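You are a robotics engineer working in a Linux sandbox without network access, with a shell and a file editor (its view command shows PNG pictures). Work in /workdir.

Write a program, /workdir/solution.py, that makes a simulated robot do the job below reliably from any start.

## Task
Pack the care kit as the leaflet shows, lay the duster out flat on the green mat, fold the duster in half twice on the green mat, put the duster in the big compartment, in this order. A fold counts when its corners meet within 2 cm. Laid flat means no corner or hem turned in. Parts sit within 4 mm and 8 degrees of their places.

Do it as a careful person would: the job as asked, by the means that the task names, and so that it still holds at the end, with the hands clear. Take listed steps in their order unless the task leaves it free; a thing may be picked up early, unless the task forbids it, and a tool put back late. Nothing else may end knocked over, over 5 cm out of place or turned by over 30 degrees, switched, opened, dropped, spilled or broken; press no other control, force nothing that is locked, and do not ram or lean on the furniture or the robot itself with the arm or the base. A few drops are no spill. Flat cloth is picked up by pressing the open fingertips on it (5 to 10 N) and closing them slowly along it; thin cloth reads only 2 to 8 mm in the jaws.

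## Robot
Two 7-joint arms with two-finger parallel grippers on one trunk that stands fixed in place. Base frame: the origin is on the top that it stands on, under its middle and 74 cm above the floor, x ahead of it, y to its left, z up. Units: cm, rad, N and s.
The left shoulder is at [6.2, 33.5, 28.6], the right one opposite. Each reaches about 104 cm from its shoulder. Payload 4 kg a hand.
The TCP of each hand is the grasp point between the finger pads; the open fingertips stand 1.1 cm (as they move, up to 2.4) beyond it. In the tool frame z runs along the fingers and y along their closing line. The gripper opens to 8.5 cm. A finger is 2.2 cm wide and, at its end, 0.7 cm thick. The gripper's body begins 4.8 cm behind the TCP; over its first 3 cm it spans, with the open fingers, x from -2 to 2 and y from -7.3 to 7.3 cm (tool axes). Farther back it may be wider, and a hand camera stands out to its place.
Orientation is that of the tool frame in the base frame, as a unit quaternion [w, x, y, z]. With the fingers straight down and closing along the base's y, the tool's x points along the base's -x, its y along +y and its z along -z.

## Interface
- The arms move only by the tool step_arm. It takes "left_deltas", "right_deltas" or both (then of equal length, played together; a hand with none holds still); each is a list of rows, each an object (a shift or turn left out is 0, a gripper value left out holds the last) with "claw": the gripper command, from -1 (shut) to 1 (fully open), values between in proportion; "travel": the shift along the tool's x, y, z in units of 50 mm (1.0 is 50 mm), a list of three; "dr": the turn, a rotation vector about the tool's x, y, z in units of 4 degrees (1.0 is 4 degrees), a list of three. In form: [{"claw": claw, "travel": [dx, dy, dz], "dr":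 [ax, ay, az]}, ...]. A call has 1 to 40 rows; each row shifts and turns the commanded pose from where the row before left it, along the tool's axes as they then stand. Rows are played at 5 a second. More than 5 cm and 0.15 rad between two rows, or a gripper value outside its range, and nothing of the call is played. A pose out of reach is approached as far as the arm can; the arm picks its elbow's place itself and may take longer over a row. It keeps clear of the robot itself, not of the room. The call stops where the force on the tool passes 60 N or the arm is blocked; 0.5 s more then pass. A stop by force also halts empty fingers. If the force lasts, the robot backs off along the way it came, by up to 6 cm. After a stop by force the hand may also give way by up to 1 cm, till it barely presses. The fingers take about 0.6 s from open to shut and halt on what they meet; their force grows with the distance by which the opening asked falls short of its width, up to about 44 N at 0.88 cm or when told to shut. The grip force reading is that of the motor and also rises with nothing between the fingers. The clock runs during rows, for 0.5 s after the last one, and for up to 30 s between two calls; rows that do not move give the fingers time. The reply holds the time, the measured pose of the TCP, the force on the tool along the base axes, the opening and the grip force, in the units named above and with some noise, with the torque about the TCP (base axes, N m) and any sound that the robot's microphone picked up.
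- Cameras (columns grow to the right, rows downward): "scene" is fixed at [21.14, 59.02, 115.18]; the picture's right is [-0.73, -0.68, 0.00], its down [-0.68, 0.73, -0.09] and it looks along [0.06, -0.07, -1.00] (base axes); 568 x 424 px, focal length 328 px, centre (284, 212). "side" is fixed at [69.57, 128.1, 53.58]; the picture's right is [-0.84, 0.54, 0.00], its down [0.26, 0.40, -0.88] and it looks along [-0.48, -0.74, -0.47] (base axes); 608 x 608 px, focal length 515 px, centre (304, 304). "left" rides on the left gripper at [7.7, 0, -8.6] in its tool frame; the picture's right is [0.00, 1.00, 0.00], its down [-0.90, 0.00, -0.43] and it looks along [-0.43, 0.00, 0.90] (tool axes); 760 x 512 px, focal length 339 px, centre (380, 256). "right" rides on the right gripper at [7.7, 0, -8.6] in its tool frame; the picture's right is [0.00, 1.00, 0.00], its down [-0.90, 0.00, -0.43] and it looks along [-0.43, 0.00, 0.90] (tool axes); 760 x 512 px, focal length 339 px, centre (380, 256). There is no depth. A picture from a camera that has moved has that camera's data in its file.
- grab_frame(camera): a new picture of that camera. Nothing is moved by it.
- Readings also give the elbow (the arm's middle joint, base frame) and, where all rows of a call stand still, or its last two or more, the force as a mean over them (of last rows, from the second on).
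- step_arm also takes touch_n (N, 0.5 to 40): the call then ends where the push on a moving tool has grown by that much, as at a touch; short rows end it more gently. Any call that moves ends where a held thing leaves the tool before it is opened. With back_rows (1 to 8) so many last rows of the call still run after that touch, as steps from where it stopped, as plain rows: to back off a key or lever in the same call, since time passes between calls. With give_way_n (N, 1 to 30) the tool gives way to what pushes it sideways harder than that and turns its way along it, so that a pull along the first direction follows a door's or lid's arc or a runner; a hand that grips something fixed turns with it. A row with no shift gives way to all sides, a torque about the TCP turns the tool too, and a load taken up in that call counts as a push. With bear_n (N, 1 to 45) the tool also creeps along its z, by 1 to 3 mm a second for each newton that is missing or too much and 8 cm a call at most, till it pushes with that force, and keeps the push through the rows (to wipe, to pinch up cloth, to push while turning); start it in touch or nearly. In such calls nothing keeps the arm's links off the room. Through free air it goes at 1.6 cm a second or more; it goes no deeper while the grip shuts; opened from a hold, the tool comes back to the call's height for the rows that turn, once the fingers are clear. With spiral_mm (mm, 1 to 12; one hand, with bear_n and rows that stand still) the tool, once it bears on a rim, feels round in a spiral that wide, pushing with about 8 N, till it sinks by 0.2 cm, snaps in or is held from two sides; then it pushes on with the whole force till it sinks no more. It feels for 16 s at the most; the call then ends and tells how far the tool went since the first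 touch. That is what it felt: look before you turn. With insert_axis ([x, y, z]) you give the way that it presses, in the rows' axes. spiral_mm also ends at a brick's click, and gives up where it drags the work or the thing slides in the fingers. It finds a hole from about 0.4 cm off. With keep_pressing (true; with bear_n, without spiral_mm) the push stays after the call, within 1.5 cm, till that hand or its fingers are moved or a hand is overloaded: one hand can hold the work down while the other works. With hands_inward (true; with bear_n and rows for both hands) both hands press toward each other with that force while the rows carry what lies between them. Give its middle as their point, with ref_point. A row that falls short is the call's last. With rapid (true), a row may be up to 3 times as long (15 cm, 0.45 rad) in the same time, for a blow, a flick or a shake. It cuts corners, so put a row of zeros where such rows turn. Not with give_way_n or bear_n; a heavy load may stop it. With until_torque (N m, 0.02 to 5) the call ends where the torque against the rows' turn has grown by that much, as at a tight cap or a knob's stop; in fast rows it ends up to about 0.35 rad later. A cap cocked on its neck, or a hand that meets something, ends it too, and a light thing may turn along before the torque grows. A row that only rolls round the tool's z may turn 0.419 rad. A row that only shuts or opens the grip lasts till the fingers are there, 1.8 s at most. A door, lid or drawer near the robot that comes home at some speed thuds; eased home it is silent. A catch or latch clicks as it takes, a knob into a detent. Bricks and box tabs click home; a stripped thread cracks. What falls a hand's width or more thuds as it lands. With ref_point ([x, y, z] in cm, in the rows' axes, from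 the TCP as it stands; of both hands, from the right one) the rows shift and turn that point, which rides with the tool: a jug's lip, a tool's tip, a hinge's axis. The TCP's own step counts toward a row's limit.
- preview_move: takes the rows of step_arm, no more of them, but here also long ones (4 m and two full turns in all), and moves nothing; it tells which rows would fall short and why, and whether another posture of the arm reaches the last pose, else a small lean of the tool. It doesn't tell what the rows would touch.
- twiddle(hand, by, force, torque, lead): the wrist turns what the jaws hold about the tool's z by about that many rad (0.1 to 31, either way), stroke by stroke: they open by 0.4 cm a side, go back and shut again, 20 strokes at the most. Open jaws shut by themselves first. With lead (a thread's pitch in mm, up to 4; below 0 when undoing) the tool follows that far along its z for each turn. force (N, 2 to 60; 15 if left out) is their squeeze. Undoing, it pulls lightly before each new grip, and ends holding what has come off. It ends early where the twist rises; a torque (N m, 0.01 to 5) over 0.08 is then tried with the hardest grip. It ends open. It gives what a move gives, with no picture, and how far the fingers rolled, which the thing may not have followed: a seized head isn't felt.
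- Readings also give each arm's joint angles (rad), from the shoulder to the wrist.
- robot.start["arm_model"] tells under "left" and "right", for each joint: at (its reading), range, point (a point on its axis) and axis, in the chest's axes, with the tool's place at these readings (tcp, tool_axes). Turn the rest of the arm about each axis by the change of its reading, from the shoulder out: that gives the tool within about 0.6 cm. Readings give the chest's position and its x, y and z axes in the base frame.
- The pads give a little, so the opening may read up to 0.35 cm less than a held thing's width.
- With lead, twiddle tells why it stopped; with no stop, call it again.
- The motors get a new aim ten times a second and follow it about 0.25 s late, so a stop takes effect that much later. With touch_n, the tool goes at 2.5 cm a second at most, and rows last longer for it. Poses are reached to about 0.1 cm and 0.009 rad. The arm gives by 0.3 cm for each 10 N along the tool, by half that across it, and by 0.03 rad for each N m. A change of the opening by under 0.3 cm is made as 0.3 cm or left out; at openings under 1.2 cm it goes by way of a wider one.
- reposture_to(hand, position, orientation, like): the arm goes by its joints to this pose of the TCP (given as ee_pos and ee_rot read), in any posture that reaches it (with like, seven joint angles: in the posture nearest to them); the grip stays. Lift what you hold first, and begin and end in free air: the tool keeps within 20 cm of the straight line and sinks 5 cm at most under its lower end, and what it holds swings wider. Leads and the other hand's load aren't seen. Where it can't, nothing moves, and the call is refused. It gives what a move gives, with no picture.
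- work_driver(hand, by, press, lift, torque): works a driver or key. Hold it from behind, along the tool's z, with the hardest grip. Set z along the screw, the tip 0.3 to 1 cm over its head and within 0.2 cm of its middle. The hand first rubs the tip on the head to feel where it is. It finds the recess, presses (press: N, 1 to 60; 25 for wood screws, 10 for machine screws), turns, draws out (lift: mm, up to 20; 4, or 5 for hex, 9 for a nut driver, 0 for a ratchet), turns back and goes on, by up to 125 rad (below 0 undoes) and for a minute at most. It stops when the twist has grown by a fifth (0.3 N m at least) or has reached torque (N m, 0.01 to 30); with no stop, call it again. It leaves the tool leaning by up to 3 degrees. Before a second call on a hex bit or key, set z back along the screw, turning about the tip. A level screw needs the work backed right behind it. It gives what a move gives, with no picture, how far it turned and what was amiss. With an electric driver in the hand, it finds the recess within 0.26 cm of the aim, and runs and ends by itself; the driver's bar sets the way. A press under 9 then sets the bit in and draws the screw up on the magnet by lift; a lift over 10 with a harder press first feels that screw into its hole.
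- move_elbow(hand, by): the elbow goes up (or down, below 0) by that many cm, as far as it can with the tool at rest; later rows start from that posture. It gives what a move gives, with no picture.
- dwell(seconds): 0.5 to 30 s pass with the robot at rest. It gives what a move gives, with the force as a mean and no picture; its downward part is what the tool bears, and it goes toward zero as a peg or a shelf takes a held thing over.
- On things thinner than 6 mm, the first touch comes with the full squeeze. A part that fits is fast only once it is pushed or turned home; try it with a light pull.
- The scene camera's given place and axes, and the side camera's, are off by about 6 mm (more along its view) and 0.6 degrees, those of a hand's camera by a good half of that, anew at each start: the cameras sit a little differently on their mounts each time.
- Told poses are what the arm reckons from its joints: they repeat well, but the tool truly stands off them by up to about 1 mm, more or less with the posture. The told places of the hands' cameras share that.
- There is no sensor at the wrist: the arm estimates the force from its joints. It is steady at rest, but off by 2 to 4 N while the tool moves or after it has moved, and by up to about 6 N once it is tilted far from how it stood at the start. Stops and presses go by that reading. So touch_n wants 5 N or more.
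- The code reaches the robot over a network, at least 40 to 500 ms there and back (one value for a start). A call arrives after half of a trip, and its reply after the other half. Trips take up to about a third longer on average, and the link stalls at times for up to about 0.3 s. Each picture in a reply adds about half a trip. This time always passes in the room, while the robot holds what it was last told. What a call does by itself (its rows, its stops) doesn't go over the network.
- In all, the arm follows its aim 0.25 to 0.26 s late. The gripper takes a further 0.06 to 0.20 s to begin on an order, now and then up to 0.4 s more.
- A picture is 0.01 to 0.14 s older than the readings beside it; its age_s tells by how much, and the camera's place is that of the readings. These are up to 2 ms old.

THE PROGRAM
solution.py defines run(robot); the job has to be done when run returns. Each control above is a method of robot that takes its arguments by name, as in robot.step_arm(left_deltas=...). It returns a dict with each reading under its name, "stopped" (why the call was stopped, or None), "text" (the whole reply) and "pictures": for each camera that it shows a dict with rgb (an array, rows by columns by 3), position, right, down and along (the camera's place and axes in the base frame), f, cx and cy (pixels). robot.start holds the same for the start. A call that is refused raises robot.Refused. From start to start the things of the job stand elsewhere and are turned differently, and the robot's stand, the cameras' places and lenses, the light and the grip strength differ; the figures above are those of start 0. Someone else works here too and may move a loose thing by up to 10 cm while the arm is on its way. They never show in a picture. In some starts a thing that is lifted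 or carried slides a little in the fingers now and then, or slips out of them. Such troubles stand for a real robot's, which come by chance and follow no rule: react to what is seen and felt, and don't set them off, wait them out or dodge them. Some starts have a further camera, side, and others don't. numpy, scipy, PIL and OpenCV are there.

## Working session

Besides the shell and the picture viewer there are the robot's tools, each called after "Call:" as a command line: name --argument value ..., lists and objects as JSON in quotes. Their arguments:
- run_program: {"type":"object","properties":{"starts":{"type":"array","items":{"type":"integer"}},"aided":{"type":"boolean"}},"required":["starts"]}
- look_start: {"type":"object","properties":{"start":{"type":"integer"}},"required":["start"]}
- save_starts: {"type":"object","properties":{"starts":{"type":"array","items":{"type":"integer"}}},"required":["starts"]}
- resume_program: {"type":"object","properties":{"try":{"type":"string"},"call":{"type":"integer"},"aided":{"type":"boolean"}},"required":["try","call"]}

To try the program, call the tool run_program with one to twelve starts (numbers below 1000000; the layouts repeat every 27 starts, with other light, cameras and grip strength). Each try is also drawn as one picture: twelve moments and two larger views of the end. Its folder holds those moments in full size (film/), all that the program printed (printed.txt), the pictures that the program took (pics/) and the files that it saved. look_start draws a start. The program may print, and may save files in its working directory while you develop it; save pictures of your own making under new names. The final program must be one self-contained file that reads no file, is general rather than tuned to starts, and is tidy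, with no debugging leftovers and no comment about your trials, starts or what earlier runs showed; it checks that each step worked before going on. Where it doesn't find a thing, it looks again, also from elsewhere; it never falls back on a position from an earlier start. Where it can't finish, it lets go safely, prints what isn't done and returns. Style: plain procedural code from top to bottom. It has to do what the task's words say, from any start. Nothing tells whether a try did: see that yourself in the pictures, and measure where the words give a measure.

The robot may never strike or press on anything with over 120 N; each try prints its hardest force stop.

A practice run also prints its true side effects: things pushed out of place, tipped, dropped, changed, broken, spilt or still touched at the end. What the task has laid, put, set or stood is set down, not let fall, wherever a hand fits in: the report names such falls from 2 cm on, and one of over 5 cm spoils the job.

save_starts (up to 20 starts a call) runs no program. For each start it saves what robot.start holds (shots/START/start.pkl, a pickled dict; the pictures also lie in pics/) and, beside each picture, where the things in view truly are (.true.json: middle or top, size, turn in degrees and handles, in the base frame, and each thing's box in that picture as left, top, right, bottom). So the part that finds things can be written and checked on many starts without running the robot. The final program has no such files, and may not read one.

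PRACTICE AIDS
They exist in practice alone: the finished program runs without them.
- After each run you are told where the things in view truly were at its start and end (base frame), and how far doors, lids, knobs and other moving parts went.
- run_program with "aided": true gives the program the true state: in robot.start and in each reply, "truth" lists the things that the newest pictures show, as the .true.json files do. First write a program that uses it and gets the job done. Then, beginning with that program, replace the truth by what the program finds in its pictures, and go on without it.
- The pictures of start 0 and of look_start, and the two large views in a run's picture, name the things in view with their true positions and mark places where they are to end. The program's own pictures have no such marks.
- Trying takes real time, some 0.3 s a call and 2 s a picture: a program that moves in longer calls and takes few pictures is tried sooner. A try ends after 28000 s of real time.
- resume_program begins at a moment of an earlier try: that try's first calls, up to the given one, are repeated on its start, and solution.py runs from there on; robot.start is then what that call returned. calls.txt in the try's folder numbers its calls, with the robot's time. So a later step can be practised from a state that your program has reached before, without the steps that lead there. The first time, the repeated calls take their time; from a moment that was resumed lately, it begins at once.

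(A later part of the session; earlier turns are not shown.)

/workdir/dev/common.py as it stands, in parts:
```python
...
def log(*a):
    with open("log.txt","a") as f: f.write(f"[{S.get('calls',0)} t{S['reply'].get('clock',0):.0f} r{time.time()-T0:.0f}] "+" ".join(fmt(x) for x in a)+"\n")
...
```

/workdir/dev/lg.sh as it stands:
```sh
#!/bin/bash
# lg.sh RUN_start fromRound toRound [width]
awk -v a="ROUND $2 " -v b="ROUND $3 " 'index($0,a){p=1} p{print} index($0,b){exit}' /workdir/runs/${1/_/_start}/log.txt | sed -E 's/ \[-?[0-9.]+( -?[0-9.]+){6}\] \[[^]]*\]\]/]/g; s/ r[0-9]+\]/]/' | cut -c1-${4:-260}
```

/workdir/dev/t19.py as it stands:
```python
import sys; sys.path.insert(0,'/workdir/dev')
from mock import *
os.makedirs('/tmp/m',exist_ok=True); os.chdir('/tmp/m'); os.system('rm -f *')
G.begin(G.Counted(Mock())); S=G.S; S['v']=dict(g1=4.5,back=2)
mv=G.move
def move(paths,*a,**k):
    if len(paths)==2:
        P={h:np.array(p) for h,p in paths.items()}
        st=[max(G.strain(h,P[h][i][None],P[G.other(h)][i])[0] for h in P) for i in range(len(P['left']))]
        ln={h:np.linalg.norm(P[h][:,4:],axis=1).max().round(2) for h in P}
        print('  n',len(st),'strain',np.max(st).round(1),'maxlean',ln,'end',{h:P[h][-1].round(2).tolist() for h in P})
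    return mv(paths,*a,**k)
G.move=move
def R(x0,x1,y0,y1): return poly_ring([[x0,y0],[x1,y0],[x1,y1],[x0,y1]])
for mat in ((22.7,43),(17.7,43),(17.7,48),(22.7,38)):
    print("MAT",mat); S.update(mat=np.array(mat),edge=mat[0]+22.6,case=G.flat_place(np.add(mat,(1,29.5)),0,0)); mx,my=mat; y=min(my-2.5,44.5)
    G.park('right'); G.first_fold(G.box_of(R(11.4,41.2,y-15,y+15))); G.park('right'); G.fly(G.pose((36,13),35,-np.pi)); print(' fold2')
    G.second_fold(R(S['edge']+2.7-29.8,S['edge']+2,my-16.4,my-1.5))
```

```bash
cd /workdir && cat dev/mock.py dev/t23.py; ls runs | tail -40; python3 dev/sum.py 065 | cut -c1-260 | head -150
```

```text
"""a kinematic stand-in for the robot: pictures are drawn from a polygon, to catch coding errors"""
import sys,pickle,numpy as np,cv2,os
sys.path.insert(0,'/workdir')
from scipy.spatial.transform import Rotation
import solution as G
class Mock:
    class Refused(Exception): pass
    def __init__(s):
        s.start=pickle.load(open('/workdir/shots/0/start.pkl','rb')); s.r={k:v for k,v in s.start.items()}; s.r['text']=''; s.r['stopped']=None
        s.yaw={h:None for h in G.HANDS}; s.n=0; s.hold=0.25
        s.start['truth']=[dict(name='duster',own_corners=[[0,0,0]]*4,lies_open=0,top_z=0)]
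    def step_arm(s,left_deltas=None,right_deltas=None,**o):
        for h,rows in (('left',left_deltas),('right',right_deltas)):
            if not rows: continue
            assert len(rows)<=40
            p=np.array(s.r[h+'_ee_pos'],float); R=Rotation.from_quat(np.roll(s.r[h+'_ee_rot'],-1)).as_matrix()
            if s.yaw[h] is None: s.yaw[h]=G.S['aim'][h][3]
            for k,row in enumerate(rows):
                if o.get('touch_n')==6 and k>2: s.r['stopped']='touch'; break
                t=np.array(row.get('travel',[0,0,0]))*5; d=np.array(row.get('dr',[0,0,0]))*np.radians(4)
                assert np.linalg.norm(t)<=5.001 and np.linalg.norm(d)<=.1501,(t,d)
                p=p+R@t; R=R@G.rot(d); q=G.pose_of(p,R,s.yaw[h]); s.yaw[h]=q[3]
                if 'claw' in row: s.r[h+'_opening']=max(s.hold,(row['claw']+1)*4.25)
                st=G.strain(h,q[None],G.S['aim'][G.other(h)])[0]
                if st>1.5 and not (left_deltas and right_deltas): print('strain',h,q.round(2),round(st,1))
            else: s.r['stopped']=None
            s.r[h+'_ee_pos']=p.tolist(); s.r[h+'_ee_rot']=np.roll(Rotation.from_matrix(R).as_quat(),1).tolist()
            az=G.bearing(p-G.WRIST*R[:,2]-G.S['shoulder'][h]); j=list(s.r[h+'_joint angles']); j[6]=(s.yaw[h]-az+np.pi)*(-1 if h=='left' else 1); s.r[h+'_joint angles']=j
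            s.r[h+'_elbow']=G.skeleton(h,G.pose_of(p,R,s.yaw[h])[None])[0,-1].tolist()
        s.r['clock']+=0.6+0.2*len(left_deltas or right_deltas)
        return dict(s.r)
def poly_ring(P):
    P=np.array(P,float); P=np.vstack([P,P[:1]]); run=np.r_[0,np.cumsum(np.linalg.norm(np.diff(P,axis=0),axis=1))]
    return np.column_stack([np.interp(np.arange(0,run[-1],G.STEP),run,c) for c in P.T])
exec(open('/workdir/dev/t19.py').read().split("for mat in")[0])
mv1=G.move
def move1(paths,*a,**k):
    if len(paths)==1:
        h=list(paths)[0]; P=np.array(paths[h]); st=G.strain(h,P,S['aim'][G.other(h)]).max()
        if st>0.5: print('  single',h,'strain',round(st,1),P[-1].round(2))
    return mv1(paths,*a,**k)
G.move=move1
for mat in ((22.7,43),(17.7,43),(17.7,48),(22.7,38)):
    print("MAT",mat); S.update(mat=np.array(mat),edge=mat[0]+22.6,case=G.flat_place(np.add(mat,(1,29.5)),0,0)); mx,my=mat; y=min(my-2.5,43.5)
    for h in G.HANDS: print('trail',h,G.trail(h))
    G.park('right'); G.fly(G.pose((36,13),35,-np.pi))
    r=R(11.4,39.2,y-14,y+14); print(len(G.short_spots(r))); G.smooth(r)
    G.park('right'); G.fly(G.pose((36,13),35,-np.pi))
    r=R(18,S['edge']+2,20,50); print(G.take_corners(r,29.8)); print(G.turn_over())
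os.system('grep "turn over" log.txt')
052_start56
052_start58
052_start59
052_start60
052_start61
052_start62
052_start63
053_start64
053_start65
053_start66
053_start67
053_start68
053_start69
053_start70
053_start71
054_start55
055_start55
056_start55
057_start55
058_start69
059_start69
060_start69
061_start69
062_start69
063_start72
063_start81
063_start82
063_start83
063_start88
063_start89
064_start72
065_start108
065_start109
065_start110
065_start115
065_start121
065_start128
066_start69
067_start69
068_start69
== 065_start108 {}
 -> 0.19
1 left [0.28@5.1] trail -> 0.29
2 right [0.28@4.5 0.64@1.2] span11.4>14.0 -> 0.19
3 none trail -> 0.22
4 right [0.28@4.5 0.28@2.5] span13.0>15.7 -> 0.23
5 left [0.32@5.2 0.28@2.3] span13.9>14.2 -> 0.24
6 right [0.28@4.7 0.04@5.5] -> 0.22
7 right [0.28@4.9 0.32@4.8] span12.7>13.7 -> 0.18
8 none trail -> 0.30
9 left [0.64@5.0 0.32@3.3] span18.0>21.1 -> 0.47
10 right SHORT -> 0.47
11 right SHORT -> 0.47
12 right [0.28@1.9 0.28@4.8] span21.8>24.9 -> 0.58
 -> 0.59
13 hem14 slid rim 20.46 46.86 [0.36@0.5 0.16@2.1] span22.8>26.4 -> 0.99 z0.4,1.1,0.6,0.3 | a0.97 1.00 s-0.4,-0.3,-0.3,-0.6 b0.2,0.3,0.6,1.3
15 smooth -> 0.97 z0.5,1.1,0.3,0.3 | a0.95 0.99 s-0.5,-0.1,-0.8,-1.3 b0.3,0.4,0.9,0.3
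16 fold1 [0.24@13.1 0.24@13.0] -> 0.51 z-0.4,-1.5,0.3,0.5 d0.7,29.7,29.1,29.0,28.4,0.6
17 fold2 rim 27.81 42.20 [0.28@2.3 0.28@12.5] -> 0.27 z0.7,1.4,0.3,0.5 d0.4,0.2,0.4,0.4,0.1,0.4 | a0.98 1.00 s-0.3,0.5,-0.2,-0.6 b0.1,0.4,0.5,0.2
18 put [1.08@14.6 2.16@64.2] SHORT -> 0.27 z0.9,1.6,0.3,0.5 d0.5,1.5,1.0,2.0,1.5,0.5 | a0.68 1.04 s0.0,-7.1,-0.6,-2.3 b0.4,0.1,0.3,0.3
19 left [0.20@10.6 2.16@64.3] trail -> 0.40
20 right [0.20@8.2 0.00@7.1] -> 0.41
21 right [0.20@8.1 0.24@4.3] span22.2>23.9 -> 0.43
22 left SHORT [0.32@4.8 0.24@2.7] span15.3>18.4 -> 0.34
23 right [0.32@4.2 0.24@5.6] span17.0>18.4 -> 0.25
24 endFAIL dev limit
== 065_start109 {}
 -> 0.21
1 left [0.20@7.3] trail -> 0.51
2 right [0.20@5.2 0.20@5.3] span25.3>27.7 -> 0.63
3 left [0.20@5.9 0.20@4.6] span19.4>21.4 -> 0.69
4 right [0.20@5.7 0.20@4.8] span17.2>18.1 -> 0.55
5 none trail -> 0.40
6 left [0.24@4.8 0.20@4.9] span27.6>32.7 -> 0.50
7 right [0.20@5.7 0.24@4.8] span23.8>25.9 -> 0.73
 -> 0.74
8 hem9 slid rim 17.11 46.51 [0.15@1.7 0.24@1.9] span25.8>26.1 -> 1.00 z0.1,0.3,0.3,0.1 | a0.97 1.00 s-0.2,-0.5,-0.4,-0.5 b0.4,0.7,0.7,0.4
10 fold1 [0.24@10.9 0.24@13.0] SHORT SHORT -> 0.50 z1.2,0.3,-0.5,-0.3 d1.9,29.6,29.3,28.5,28.2,0.7
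11 fold2 rim 29.11 43.06 [0.29@1.7 0.20@11.3] SHORT -> 0.26 z0.3,0.3,1.0,0.8 d0.9,0.4,0.6,1.1,1.4,0.3 | a0.97 1.00 s0.0,-0.0,-0.2,-0.7 b0.3,0.5,0.4,0.3
12 put [0.40@13.6 2.20@67.2] -> 0.27 z0.7,0.7,0.9,1.5 d0.8,3.7,0.3,4.0,1.1,3.6 | a0.86 0.99 s-0.8,-0.4,0.2,-2.8 b0.7,1.1,0.8,0.8
13 left [0.20@11.3 2.20@86.9] trail -> 0.33
14 right [0.20@11.6 0.20@1.6] span17.5>21.5 -> 0.49
15 left [0.20@5.1 0.20@1.6] span22.1>25.4 -> 0.60
16 right [0.20@5.0 0.20@4.4] span19.3>20.1 -> 0.55
17 none SHORT -> 0.17
18 left [0.33@1.7] trail -> 0.28
19 endFAIL dev limit
== 065_start110 {}
 -> 0.20
1 left [0.35@5.7] trail -> 0.36
2 right [0.35@5.0 0.24@2.8] span17.3>21.4 -> 0.53
3 left [0.24@4.9 0.24@2.6] span19.8>23.7 -> 0.61
4 right [0.24@5.1 0.24@4.6] span20.0>20.6 -> 0.53
5 none trail -> 0.35
6 left [0.24@4.4 0.24@4.9] span25.8>29.4 -> 0.47
7 right [0.24@4.6 0.24@4.6] span20.9>24.2 -> 0.57
 -> 0.60
8 hem9 slid rim 19.27 48.31 [0.16@2.2 0.19@2.3] span25.5>26.1 -> 0.98 z1.1,0.4,1.7,2.1 | a0.96 0.99 s-0.1,-0.8,-0.5,-0.6 b0.7,1.9,0.5,0.3
10 left [0.24@4.9] trail -> 0.38
11 right [0.24@2.6 0.32@2.2] span24.0>26.7 -> 0.38
12 left [0.24@3.7 0.32@1.9] span14.2>15.0 -> 0.56
13 right [0.19@3.4 0.19@4.3] span17.2>21.4 -> 0.50
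14 none trail -> 0.37
15 left [0.27@4.7 0.19@4.5] span21.2>26.3 -> 0.52
16 right [0.24@9.2 0.24@4.8] span20.8>22.5 -> 0.50
17 left [0.19@4.3 0.24@4.7] span17.9>20.1 -> 0.47
18 none trail -> 0.42
19 right [0.19@4.3 0.19@4.6] span26.2>30.0 -> 0.39
20 left [0.43@4.9 0.19@6.5] span17.8>18.5 -> 0.26
21 left [0.24@0.7 0.16@2.2] span18.3>28.8 -> 0.25
22 none trail -> 0.32
23 right [0.24@5.0 0.32@3.1] span19.0>23.2 -> 0.25
24 endFAIL dev limit
== 065_start115 {}
 -> 0.20
1 left [0.35@6.0] trail -> 0.37
2 right [0.40@3.3 0.24@4.2] span18.6>23.5 -> 0.47
 -> 0.52
3 hem4 slid rim 18.61 46.50 [0.61@3.2 0.24@1.6] span24.3>25.3 -> 0.99 z0.3,0.3,1.0,0.3 | a0.95 1.00 s-0.5,-0.5,-0.9,-0.8 b0.1,0.7,0.2,0.1
5 slide -> 0.93
6 smooth SHORT SHORT -> 0.85
7 left SHORT SHORT SHORT SHORT SHORT SHORT -> 0.85
8 left SHORT SHORT -> 0.85
9 hem10 slid rim 23.62 52.96 SHORT [0.19@0.9 0.16@2.6] span25.6>26.8 -> 1.00 z1.0,0.9,0.3,0.9 | a0.96 1.00 s-0.5,-0.5,-0.8,-0.4 b0.1,0.4,0.4,1.3
11 hem12 slid rim 21.91 51.16 [0.35@0.9 0.19@1.8] span25.7>27.6 -> 0.99 z0.3,0.3,0.6,0.3 | a0.96 1.00 s-0.4,0.1,-1.1,-1.2 b0.0,0.6,1.0,0.1
13 fold1 [0.24@11.6 0.24@12.2] -> 0.51 z-1.5,0.3,0.3,-0.6 d27.9,30.8,2.5,5.1,26.4,29.0
14 fold2 rim 22.61 36.64 [0.29@0.7 0.29@9.2] -> 0.27 z0.3,0.3,0.3,2.8 d4.3,3.2,2.6,5.5,4.5,1.0 | a0.95 0.98 s-1.2,-0.5,-0.2,0.9 b0.8,0.6,0.3,1.6
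15 put [0.45@11.9 2.16@56.6] -> 0.27 z0.9,0.7,0.7,2.5 d3.3,3.0,2.4,5.9,2.4,3.9 | a0.76 1.08 s0.6,-0.3,-2.6,-6.4 b0.1,0.4,0.4,0.2
16 left [0.19@5.6 2.16@79.6] trail -> 0.32
17 right [0.19@3.0 0.19@8.2] span18.9>21.2 -> 0.32
18 left [0.29@3.6 0.19@7.6] span15.9>18.9 -> 0.29
19 right [0.29@1.7 0.24@2.4] span17.3>20.0 -> 0.34
20 endFAIL dev limit
== 065_start121 {}
 -> 0.19
1 left [0.68@4.8] trail -> 0.20
2 none -> 0.21
3 left [0.29@6.8] trail -> 0.28
4 right [0.29@7.4 0.29@4.8] span17.6>22.9 -> 0.33
5 left [0.22@5.0 0.29@4.7] span16.4>18.6 -> 0.56
6 right [0.22@5.0 0.25@4.9] span19.7>20.3 -> 0.61
7 none trail -> 0.34
8 left [0.36@5.2 0.25@4.9] span27.6>32.2 -> 0.37
9 right SHORT SHORT SHORT -> 0.37
10 right [0.32@5.3 0.22@5.3] span17.4>19.3 -> 0.48
11 left [0.22@5.1 0.22@4.8] span17.1>20.7 -> 0.56
12 none trail -> 0.29
13 right [0.22@5.0 0.29@4.4] span24.4>29.0 -> 0.38
14 left [0.22@3.7 0.32@4.4] span17.1>19.1 -> 0.44
15 right [0.22@4.6 0.25@4.2] span18.1>20.5 -> 0.56
16 none trail -> 0.27
 -> 0.28
17 left [0.22@5.4] trail -> 0.35
18 right [0.25@5.4 0.00@2.4] -> 0.36
19 right [0.25@5.5 0.22@2.1] span26.6>28.6 -> 0.56
 -> 0.56
20 hem21 slid rim 12.83 41.91 [0.14@1.4 0.22@2.5] span25.5>26.4 -> 0.98 z0.9,2.0,0.4,0.3 | a0.96 1.00 s-0.4,-0.5,-0.3,-0.8 b0.1,1.7,0.5,0.0
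22 smooth -> 0.99 z0.7,1.4,0.3,0.3 | a0.95 1.00 s-0.5,-0.4,-0.8,-1.1 b0.6,1.0,0.4,0.1
23 slide -> 0.97 z1.0,1.8,0.3,0.3 | a0.95 1.00 s-0.6,-0.3,-1.0,-0.8 b0.5,1.1,0.4,0.2
24 fold1 [0.25@13.0 0.25@12.2] -> 0.50 z1.5,0.8,-2.8,0.9 d28.9,28.6,0.7,0.4,28.2,27.9
25 endFAIL dev limit
== 065_start128 {}
 -> 0.24
1 left [0.46@4.1] trail -> 0.21
2 right [0.49@3.9 0.80@3.5] span12.0>14.3 -> 0.40
3 right [0.46@4.8 0.23@6.3] span14.2>18.4 -> 0.38
4 left [0.23@5.1 0.19@5.7] span15.7>16.5 -> 0.42
5 none trail -> 0.34
6 right [0.23@5.3 0.19@4.6] span27.1>31.5 -> 0.43
7 left [0.23@3.0 0.19@5.0] span20.4>21.8 -> 0.75
 -> 0.77
8 hem9 slid rim 17.76 47.27 [0.19@1.9 0.19@1.8] span25.9>26.2 -> 0.99 z0.3,0.5,0.7,0.5 | a0.98 1.00 s-0.2,-0.6,-0.1,-0.0 b0.6,0.4,0.3,0.3
10 fold1 [0.23@13.2 0.23@13.0] -> 0.49 z-2.5,-2.5,0.3,0.6 d0.4,27.9,27.8,27.5,27.4,0.2
11 left [0.23@7.3] trail -> 0.39
12 right [0.23@6.7 0.27@1.1] span24.7>26.9 -> 0.62
13 left [0.23@4.5 0.27@1.1] span22.9>25.4 -> 0.58
14 right [0.23@4.5 0.27@4.0] SHORT span20.3>24.1 trail -> 0.45
15 right [0.23@4.6 0.23@4.7] span25.8>30.9 -> 0.46
16 left [0.23@5.0 0.23@3.4] span19.5>20.9 -> 0.74
 -> 0.75
17 hem18 slid rim 16.67 45.92 [0.19@2.4 0.00@3.4] -> 0.73
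19 left [0.23@5.1] trail -> 0.43
20 right [0.23@3.1 0.27@3.1] span24.2>26.0 -> 0.46
21 left [0.23@5.3 0.27@1.4] span21.4>25.0 -> 0.32
22 endFAIL dev limit
```

```bash
cd /workdir && python3 dev/vs.py 065_110:10 065_115:5,6,11,13,14 065_128:11,19 && dev/lg.sh 065_115 13 15 300 | head -60
```

```text
[204 t468] ROUND 13 fold1
[205 t473] move {left: [[25.06 48.42 12.55 -4.68 0.00 -0.07] [-0.11 -0.24 -0.16 0.01 0.00 0.01] [0.40 0.10 -1.30] 5.04]} None
[206 t476] move {right: [[25.94 21.96 12.47 -1.54 0.00 0.00] [0.12 0.07 0.06 -0.00 -0.00 -0.01] [0.00 -1.20 0.30] 4.99]} None
[207 t481] elbow left [[-1.65 0.46 -1.17 2.34 0.56 0.72 1.60] 476.40 [-0.74 0.21 0.00 2.36 -0.10 0.61 2.36]] [-0.76 0.21 -0.02 2.36 -0.08 0.62 2.35] [0.33 -0.54 0.07] stops so far: 2, the hardest at 60 N
[208 t484] elbow right [[1.00 0.87 -0.45 1.21 0.37 1.16 0.13] 480.90 [1.22 0.81 -0.00 1.22 0.00 1.12 0.38]] [1.21 0.82 -0.03 1.21 0.02 1.12 0.36] [-1.00 0.29 0.07] stops so far: 2, the hardest at 60 N
[209 t485] move {left: [[25.06 48.42 7.55 -4.68 0.00 -0.07] [0.01 -0.01 0.08 0.00 0.01 0.00] [-1.10 -0.90 -1.50] 5.04], right: [[25.94 21.96 7.47 -1.54 0.00 0.00] [-0.02 -0.08 -0.04 0.00 -0.01 0.00] [-1.10 0.50 1.20] 4.99]} None
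[210 t486] move {left: [[25.06 48.42 2.55 -4.68 0.00 -0.07] [0.04 -0.04 0.06 0.00 0.01 0.00] [-0.50 0.80 -0.70] 5.04], right: [[25.94 21.96 2.47 -1.54 0.00 0.00] [-0.05 -0.05 -0.00 0.00 -0.01 -0.00] [-1.20 -1.00 3.20] 4.99]} None
[211 t494] move {left: [[25.06 48.45 2.64 -4.68 0.00 -0.07] [0.01 -0.02 0.18 0.00 0.01 0.00] [-2.40 0.60 7.30] 0.83], right: [[25.94 21.96 2.57 -1.54 0.00 0.00] [0.02 0.17 0.21 0.00 -0.00 0.01] [-1.10 -0.50 7.80] 0.64]} None
[211 t494] pinched {left: [0.83 7.30 0.19], right: [0.64 7.80 0.23]}
[212 t496] move {left: [[25.06 48.44 5.13 -4.68 0.00 -0.07] [0.06 -0.07 -0.12 0.00 0.01 0.00] [1.50 0.10 -2.40] 0.24], right: [[25.94 21.96 5.05 -1.54 0.00 0.00] [-0.04 -0.05 -0.24 0.00 -0.00 0.00] [-2.30 0.70 -0.40] 0.24]} None
[212 t496] HOLD lifted {left: [0.24 [11.63 12.68]], right: [0.24 [12.25 13.29]]}
[213 t500] move {left: [[38.54 49.09 3.24 -4.71 -0.60 0.00] [0.04 0.02 -0.06 0.00 -0.00 -0.00] [0.70 -1.10 0.20] 0.24], right: [[38.38 22.46 3.34 -1.57 -0.52 0.08] [0.00 0.03 -0.02 -0.00 0.00 0.00] [0.30 -1.80 -1.40] 0.24]} None
[214 t509] move {left: [[19.36 22.63 3.24 -3.14 0.00 0.60] [-0.06 0.06 0.11 -0.00 0.00 -0.01] [0.40 -0.10 -1.50] 0.24], right: [[45.82 22.63 3.24 0.00 0.00 0.60] [-0.06 -0.00 0.06 0.00 -0.00 -0.00] [1.70 0.00 -1.70] 0.24]} None
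[214 t509] DUSTER laid [[48.10 35.80 -1.20] [20.20 37.60 0.30] [17.30 33.40 0.30] [46.30 33.90 -0.50]] 0.50 top 2.30
[216 t511] move {left: [[19.36 20.63 3.24 -3.14 0.00 0.60] [-0.01 0.05 0.13 -0.00 0.00 -0.01] [-1.00 0.20 -0.80] 2.56], right: [[45.82 20.63 3.24 0.00 0.00 0.60] [-0.01 -0.04 0.07 0.00 -0.00 -0.00] [0.80 -0.60 -2.40] 2.53]} None
[217 t512] move {left: [[19.36 18.37 12.54 -3.14 0.00 0.60] [0.02 0.05 0.10 -0.00 -0.00 -0.01] [0.30 0.30 -1.90] 2.56], right: [[45.82 18.37 12.54 0.00 0.00 0.60] [-0.11 -0.05 0.05 0.00 0.00 -0.00] [2.20 -0.10 -1.40] 2.53]} None
[218 t516] move {right: [[32.11 -17.88 21.99 -1.57 -0.05 -0.05] [-0.10 -0.02 0.01 0.00 0.00 0.00] [-0.40 0.30 0.90] 2.53]} None
[219 t520] move {left: [[32.27 51.74 34.97 -1.57 -0.12 -0.10] [0.07 0.25 -0.04 -0.00 -0.00 -0.00] [-0.10 -0.40 -1.20] 8.51]} None
[221 t524] move {left: [[36.04 12.48 35.00 -3.14 -0.02 0.01] [0.15 0.17 0.08 0.00 -0.00 -0.00] [0.10 -1.10 -2.00] 8.51]} None
[222 t524] SEEN 1 0 open 0.51 top 2.10 dist [27.85 30.80 2.55 5.10 26.35 29.01] z [-1.50 0.30 0.30 -0.60] mid [10.44 -2.63] [[48.00 35.90 -1.50] [20.20 37.60 0.30] [17.30 33.40 0.30] [46.30 34.00 -0.60]]
[222 t524] shape? [29.80 29.80] 0.47 0.99 [-0.80 -16.04 0.15 -14.96] [0.13 0.51 1.58 1.90]
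[222 t524] shape? [29.80 14.90] 0.94 0.99 [-0.80 -1.14 0.15 -0.06] [0.13 0.51 1.58 1.90]
[222 t524] ROUND 14 fold2
[222 t524] rim 22.61 36.64
[223 t530] move {left: [[46.20 37.99 13.22 -0.25 -0.26 -1.02] [0.11 0.14 -0.01 -0.00 -0.01 -0.00] [-1.30 0.40 -2.90] 8.51]} None
[224 t534] move {right: [[46.20 21.25 13.22 -2.89 -0.26 1.02] [-0.04 -0.01 -0.04 0.00 -0.00 -0.00] [2.00 -1.30 -2.20] 8.51]} None
[225 t537] elbow left [[-0.29 1.04 0.56 1.43 -0.89 1.89 -1.78] 533.80 [-0.59 0.99 0.00 1.41 -0.62 1.64 -2.04]] [-0.57 0.99 0.03 1.41 -0.64 1.65 -2.03] [0.03 -0.06 -0.00] stops so far: 2, the hardest at 60 N
[226 t538] elbow right [[0.29 1.02 -0.45 1.47 -1.09 0.72 0.63] 536.60 [0.54 0.96 -0.00 1.48 -1.41 1.00 0.75]] [0.54 0.96 0.00 1.48 -1.41 1.00 0.75] [-0.24 0.48 -0.00] stops so far: 2, the hardest at 60 N
[227 t542] move {left: [[46.20 33.69 -0.78 -0.25 -0.26 -1.02] [-0.05 0.14 0.06 -0.00 -0.00 0.00] [0.60 0.00 -1.90] 8.51], right: [[46.20 25.55 -0.78 -2.89 -0.26 1.02] [-0.02 -0.05 -0.03 0.00 -0.00 -0.00] [2.40 -1.40 -2.90] 8.51]} None
[228 t545] move {left: [[47.00 36.83 1.38 -0.25 -0.26 -1.02] [-0.02 -0.32 0.20 -0.00 -0.01 -0.01] [0.10 -7.50 1.60] 0.29], right: [[47.00 22.42 1.38 -2.89 -0.26 1.02] [-0.16 0.32 0.17 0.01 -0.00 0.00] [2.60 5.40 -3.10] 0.29]} None
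[228 t545] HOLD corners {left: [0.29 [0.67 2.59]], right: [0.29 [9.18 11.33]]}
[229 t553] move {left: [[18.54 36.88 3.17 -2.92 0.00 -1.05] [-0.07 -0.19 0.04 -0.00 -0.00 -0.01] [0.70 -5.00 -2.30] 0.29], right: [[18.55 22.35 3.17 -0.22 0.00 1.05] [0.06 0.17 0.19 0.01 -0.00 0.01] [2.60 4.50 -2.10] 0.32]} None
[229 t553] DUSTER held [[17.10 36.00 3.20] [20.20 37.60 0.30] [17.50 33.00 0.30] [17.80 33.90 2.10]] 0.25 top 3.20
[231 t557] move {left: [[18.54 40.35 11.16 -2.92 0.00 -1.05] [-0.00 0.07 0.13 -0.00 -0.00 0.00] [-0.40 0.00 -2.50] 2.16], right: [[18.55 18.88 11.16 -0.22 0.00 1.05] [-0.06 -0.21 -0.02 0.00 -0.00 -0.00] [2.70 -0.80 -1.90] 2.16]} None
[232 t560] move {right: [[32.11 -17.88 21.99 -1.57 -0.05 -0.05] [0.04 -0.09 -0.00 0.00 0.01 0.00] [-0.70 0.20 2.10] 2.16]} None
[233 t564] move {left: [[32.27 51.74 34.97 -1.57 -0.12 -0.10] [0.05 0.06 0.07 -0.00 0.01 0.00] [-1.80 -0.80 -1.80] 8.51]} None
[234 t567] elbow right [[-0.29 0.27 -1.00 1.99 0.27 1.08 0.73] 563.80 [0.54 0.14 -0.00 2.01 0.02 1.05 1.02]] [0.51 0.14 -0.04 2.01 0.04 1.05 1.01] [-0.45 0.53 0.06] stops so far: 2, the hardest at 60 N
[236 t571] move {left: [[36.04 12.48 35.00 -3.14 -0.02 0.01] [-0.09 0.05 -0.02 -0.00 0.00 0.00] [-0.50 0.50 -0.90] 8.51]} None
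[237 t575] elbow left [[-0.25 0.30 -1.12 1.55 0.27 1.49 -0.89] 571.30 [0.60 0.14 0.00 1.57 0.00 1.46 -0.60]] [0.58 0.14 -0.02 1.57 0.01 1.45 -0.60] [-0.29 -0.60 -0.04] stops so far: 2, the hardest at 60 N
[238 t575] SEEN 2 0 open 0.27 top 2.80 dist [4.35 3.23 2.64 5.47 4.49 0.98] z [0.30 0.30 0.30 2.80] mid [-4.52 -2.81] [[16.30 35.90 0.30] [20.30 37.60 0.30] [17.50 32.90 0.30] [17.90 33.80 2.80]]
[238 t575] shape? [29.80 29.80] 0.24 0.98 [-16.11 -15.38 -15.09 -13.96] [0.80 0.55 0.28 1.61]
[238 t575] shape? [14.90 14.90] 0.95 0.98 [-1.21 -0.48 -0.19 0.94] [0.80 0.55 0.28 1.61]
[238 t575] ROUND 15 put
```

View /tmp/a.png

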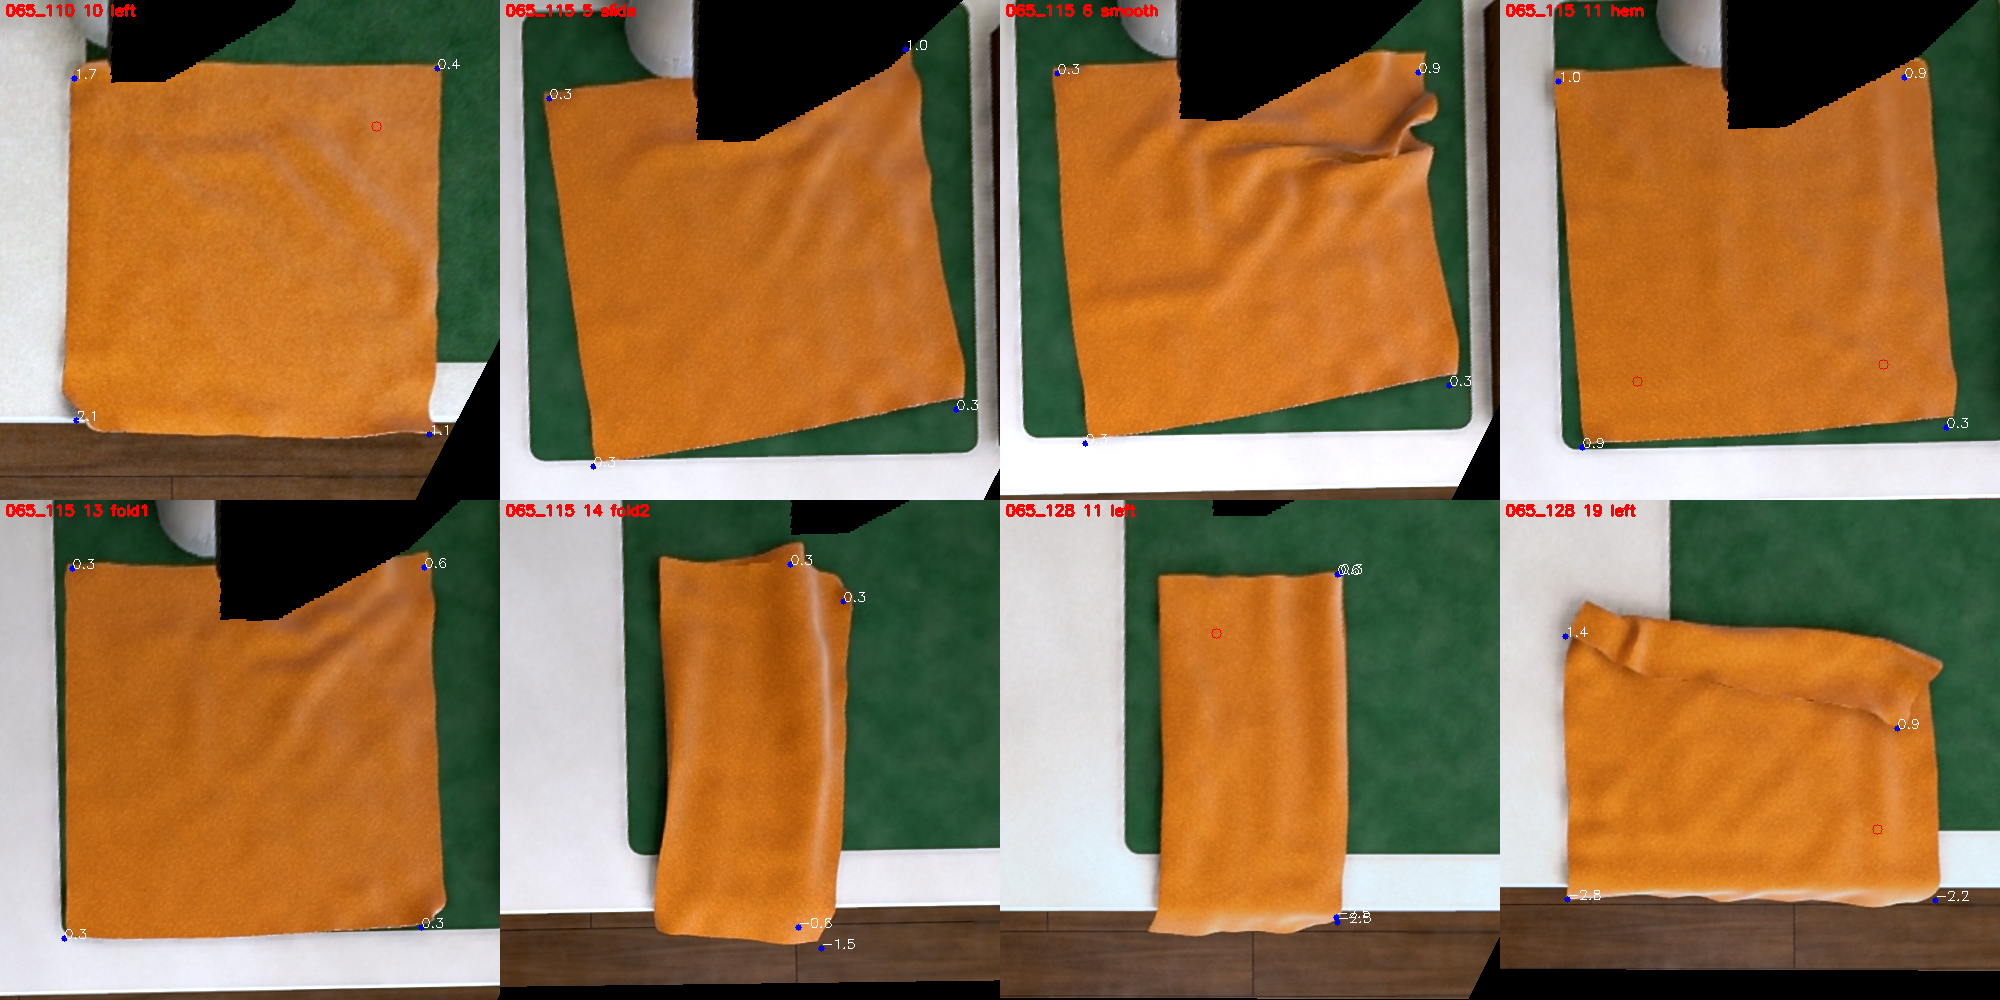

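```bash
cd /workdir && cat > dev/lays.py <<'E'
"""lays.py RUN...: where flat lays land"""
import sys,glob,re,numpy as np
num=lambda s:[float(x) for x in re.findall(r'-?\d+\.\d+',s)]
for r in sys.argv[1:]:
  for d in sorted(glob.glob(f'/workdir/runs/{r}_*')):
    L=open(d+'/log.txt').read().split('\n'); mat=None
    for i,l in enumerate(L):
        if '] MAT ' in l: mat=np.array(num(l.split('MAT')[1])[:2])
        if 'turn over' in l: to=num(l.split('turn over')[1])
        if 'HOLD corners' in l: hc=num(l.split('corners')[1])
        if 'DUSTER laid' in l and num(l.split('laid')[1])[12]>0.8 or 'DUSTER laid' in l and 'turn over' in ''.join(L[i-4:i]):
            s=[x for x in L[i:] if 'SEEN' in x]
            if not s: continue
            n=num(s[0].split('SEEN')[1]); c=np.array(n[-12:]).reshape(4,3); sh=[x for x in L[i:] if 'shape?' in x][:1]
            print(d.split('/')[-1],mat,'open',n[0],'x %.1f %.1f y %.1f %.1f'%(c[:,0].min(),c[:,0].max(),c[:,1].min(),c[:,1].max()),'z',c[:,2],'to',to[:3],'hold',hc[0:2],hc[3:5],num(sh[0].split('shape?')[1])[2:] if sh else '')
E
python3 dev/lays.py 063 064 065; grep -n "turn over" runs/065_*/log.txt | cut -c1-200
```

```text
runs/065_start108/log.txt:213:[167 t434 r1480] turn over 25.37 12.00 0.90 0.00
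runs/065_start109/log.txt:160:[123 t330 r884] turn over 25.09 12.00 0.90 0.00
runs/065_start110/log.txt:160:[123 t304 r853] turn over 25.06 12.50 1.00 0.00
runs/065_start115/log.txt:85:[68 t158 r436] turn over 24.30 12.00 0.90 0.00
runs/065_start115/log.txt:214:[171 t373 r788] turn over 25.77 12.00 0.90 0.00
runs/065_start115/log.txt:245:[196 t446 r908] turn over 26.55 12.00 0.90 0.00
runs/065_start121/log.txt:332:[262 t628 r1967] turn over 25.37 12.00 0.90 0.00
runs/065_start128/log.txt:161:[124 t311 r955] turn over 25.23 12.00 0.90 0.00Traceback (most recent call last):
  File "/workdir/dev/lays.py", line 15, in <module>
    print(d.split('/')[-1],mat,'open',n[0],'x %.1f %.1f y %.1f %.1f'%(c[:,0].min(),c[:,0].max(),c[:,1].min(),c[:,1].max()),'z',c[:,2],'to',to[:3],'hold',hc[0:2],hc[3:5],num(sh[0].split('shape?')[1])[2:] if sh else '')
                                                                                                                                           ^^
NameError: name 'to' is not defined
```

```bash
cd /workdir && sed -i "s/mat=None$/mat=None; to=hc=[]/" dev/lays.py && python3 dev/lays.py 063 064 065
```

```text
063_start72 [22.74 42.88] open 0.98 x 11.4 41.2 y 27.2 57.3 z [0.3 0.8 2.  0.3] to [] hold [0.29, 1.41] [0.16, 1.36] [0.96, 1.01, 0.03, -0.07, -0.11, -2.52, 0.15, 0.49, 0.73, 0.22]
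063_start83 [17.72 47.98] open 0.88 x 16.1 41.8 y 30.8 60.1 z [-4.1  2.   1.3 -4. ] to [] hold [0.25, 2.32] [0.84, 1.97] [0.83, 1.0, -4.91, -0.73, -4.57, -0.27, 0.41, 0.27, 0.14, 0.92]
065_start108 [22.75 43.  ] open 0.99 x 10.7 41.6 y 26.0 56.4 z [0.4 1.1 0.6 0.3] to [25.37, 12.0, 0.9] hold [0.36, 0.48] [0.16, 2.08] [0.97, 1.0, -0.44, -0.26, -0.29, -0.64, 0.23, 0.32, 0.61, 1.26]
065_start109 [17.72 42.96] open 1.0 x 10.4 40.6 y 25.5 55.8 z [0.1 0.3 0.3 0.1] to [25.09, 12.0, 0.9] hold [0.15, 1.74] [0.24, 1.92] [0.97, 1.0, -0.16, -0.49, -0.43, -0.46, 0.43, 0.68, 0.72, 0.41]
065_start110 [17.81 47.91] open 0.98 x 12.1 41.4 y 29.2 58.2 z [1.1 0.4 1.7 2.1] to [25.06, 12.5, 1.0] hold [0.16, 2.16] [0.19, 2.31] [0.96, 0.99, -0.15, -0.75, -0.48, -0.61, 0.69, 1.85, 0.49, 0.28]
065_start115 [22.52 37.86] open 0.99 x 7.5 40.9 y 21.9 54.5 z [0.3 0.3 1.  0.3] to [24.3, 12.0, 0.9] hold [0.61, 3.24] [0.24, 1.58] [0.95, 1.0, -0.45, -0.52, -0.92, -0.85, 0.14, 0.65, 0.18, 0.14]
065_start115 [22.52 37.86] open 1.0 x 10.7 40.3 y 20.1 51.1 z [1.  0.9 0.3 0.9] to [25.77, 12.0, 0.9] hold [0.19, 0.89] [0.16, 2.6] [0.96, 1.0, -0.54, -0.45, -0.81, -0.4, 0.14, 0.41, 0.39, 1.27]
065_start115 [22.52 37.86] open 0.99 x 10.9 40.6 y 20.6 49.4 z [0.3 0.3 0.6 0.3] to [26.55, 12.0, 0.9] hold [0.35, 0.94] [0.19, 1.83] [0.96, 1.0, -0.44, 0.13, -1.09, -1.17, 0.03, 0.62, 0.97, 0.06]
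065_start121 [22.91 43.02] open 0.98 x 11.3 40.9 y 25.5 55.9 z [0.9 2.  0.4 0.3] to [25.37, 12.0, 0.9] hold [0.14, 1.44] [0.22, 2.5] [0.96, 1.0, -0.4, -0.53, -0.33, -0.84, 0.11, 1.71, 0.48, 0.04]
065_start128 [22.82 43.12] open 0.99 x 11.1 40.7 y 26.1 55.4 z [0.3 0.5 0.7 0.5] to [25.23, 12.0, 0.9] hold [0.19, 1.87] [0.19, 1.76] [0.98, 1.0, -0.24, -0.61, -0.05, -0.04, 0.55, 0.37, 0.3, 0.3]
```

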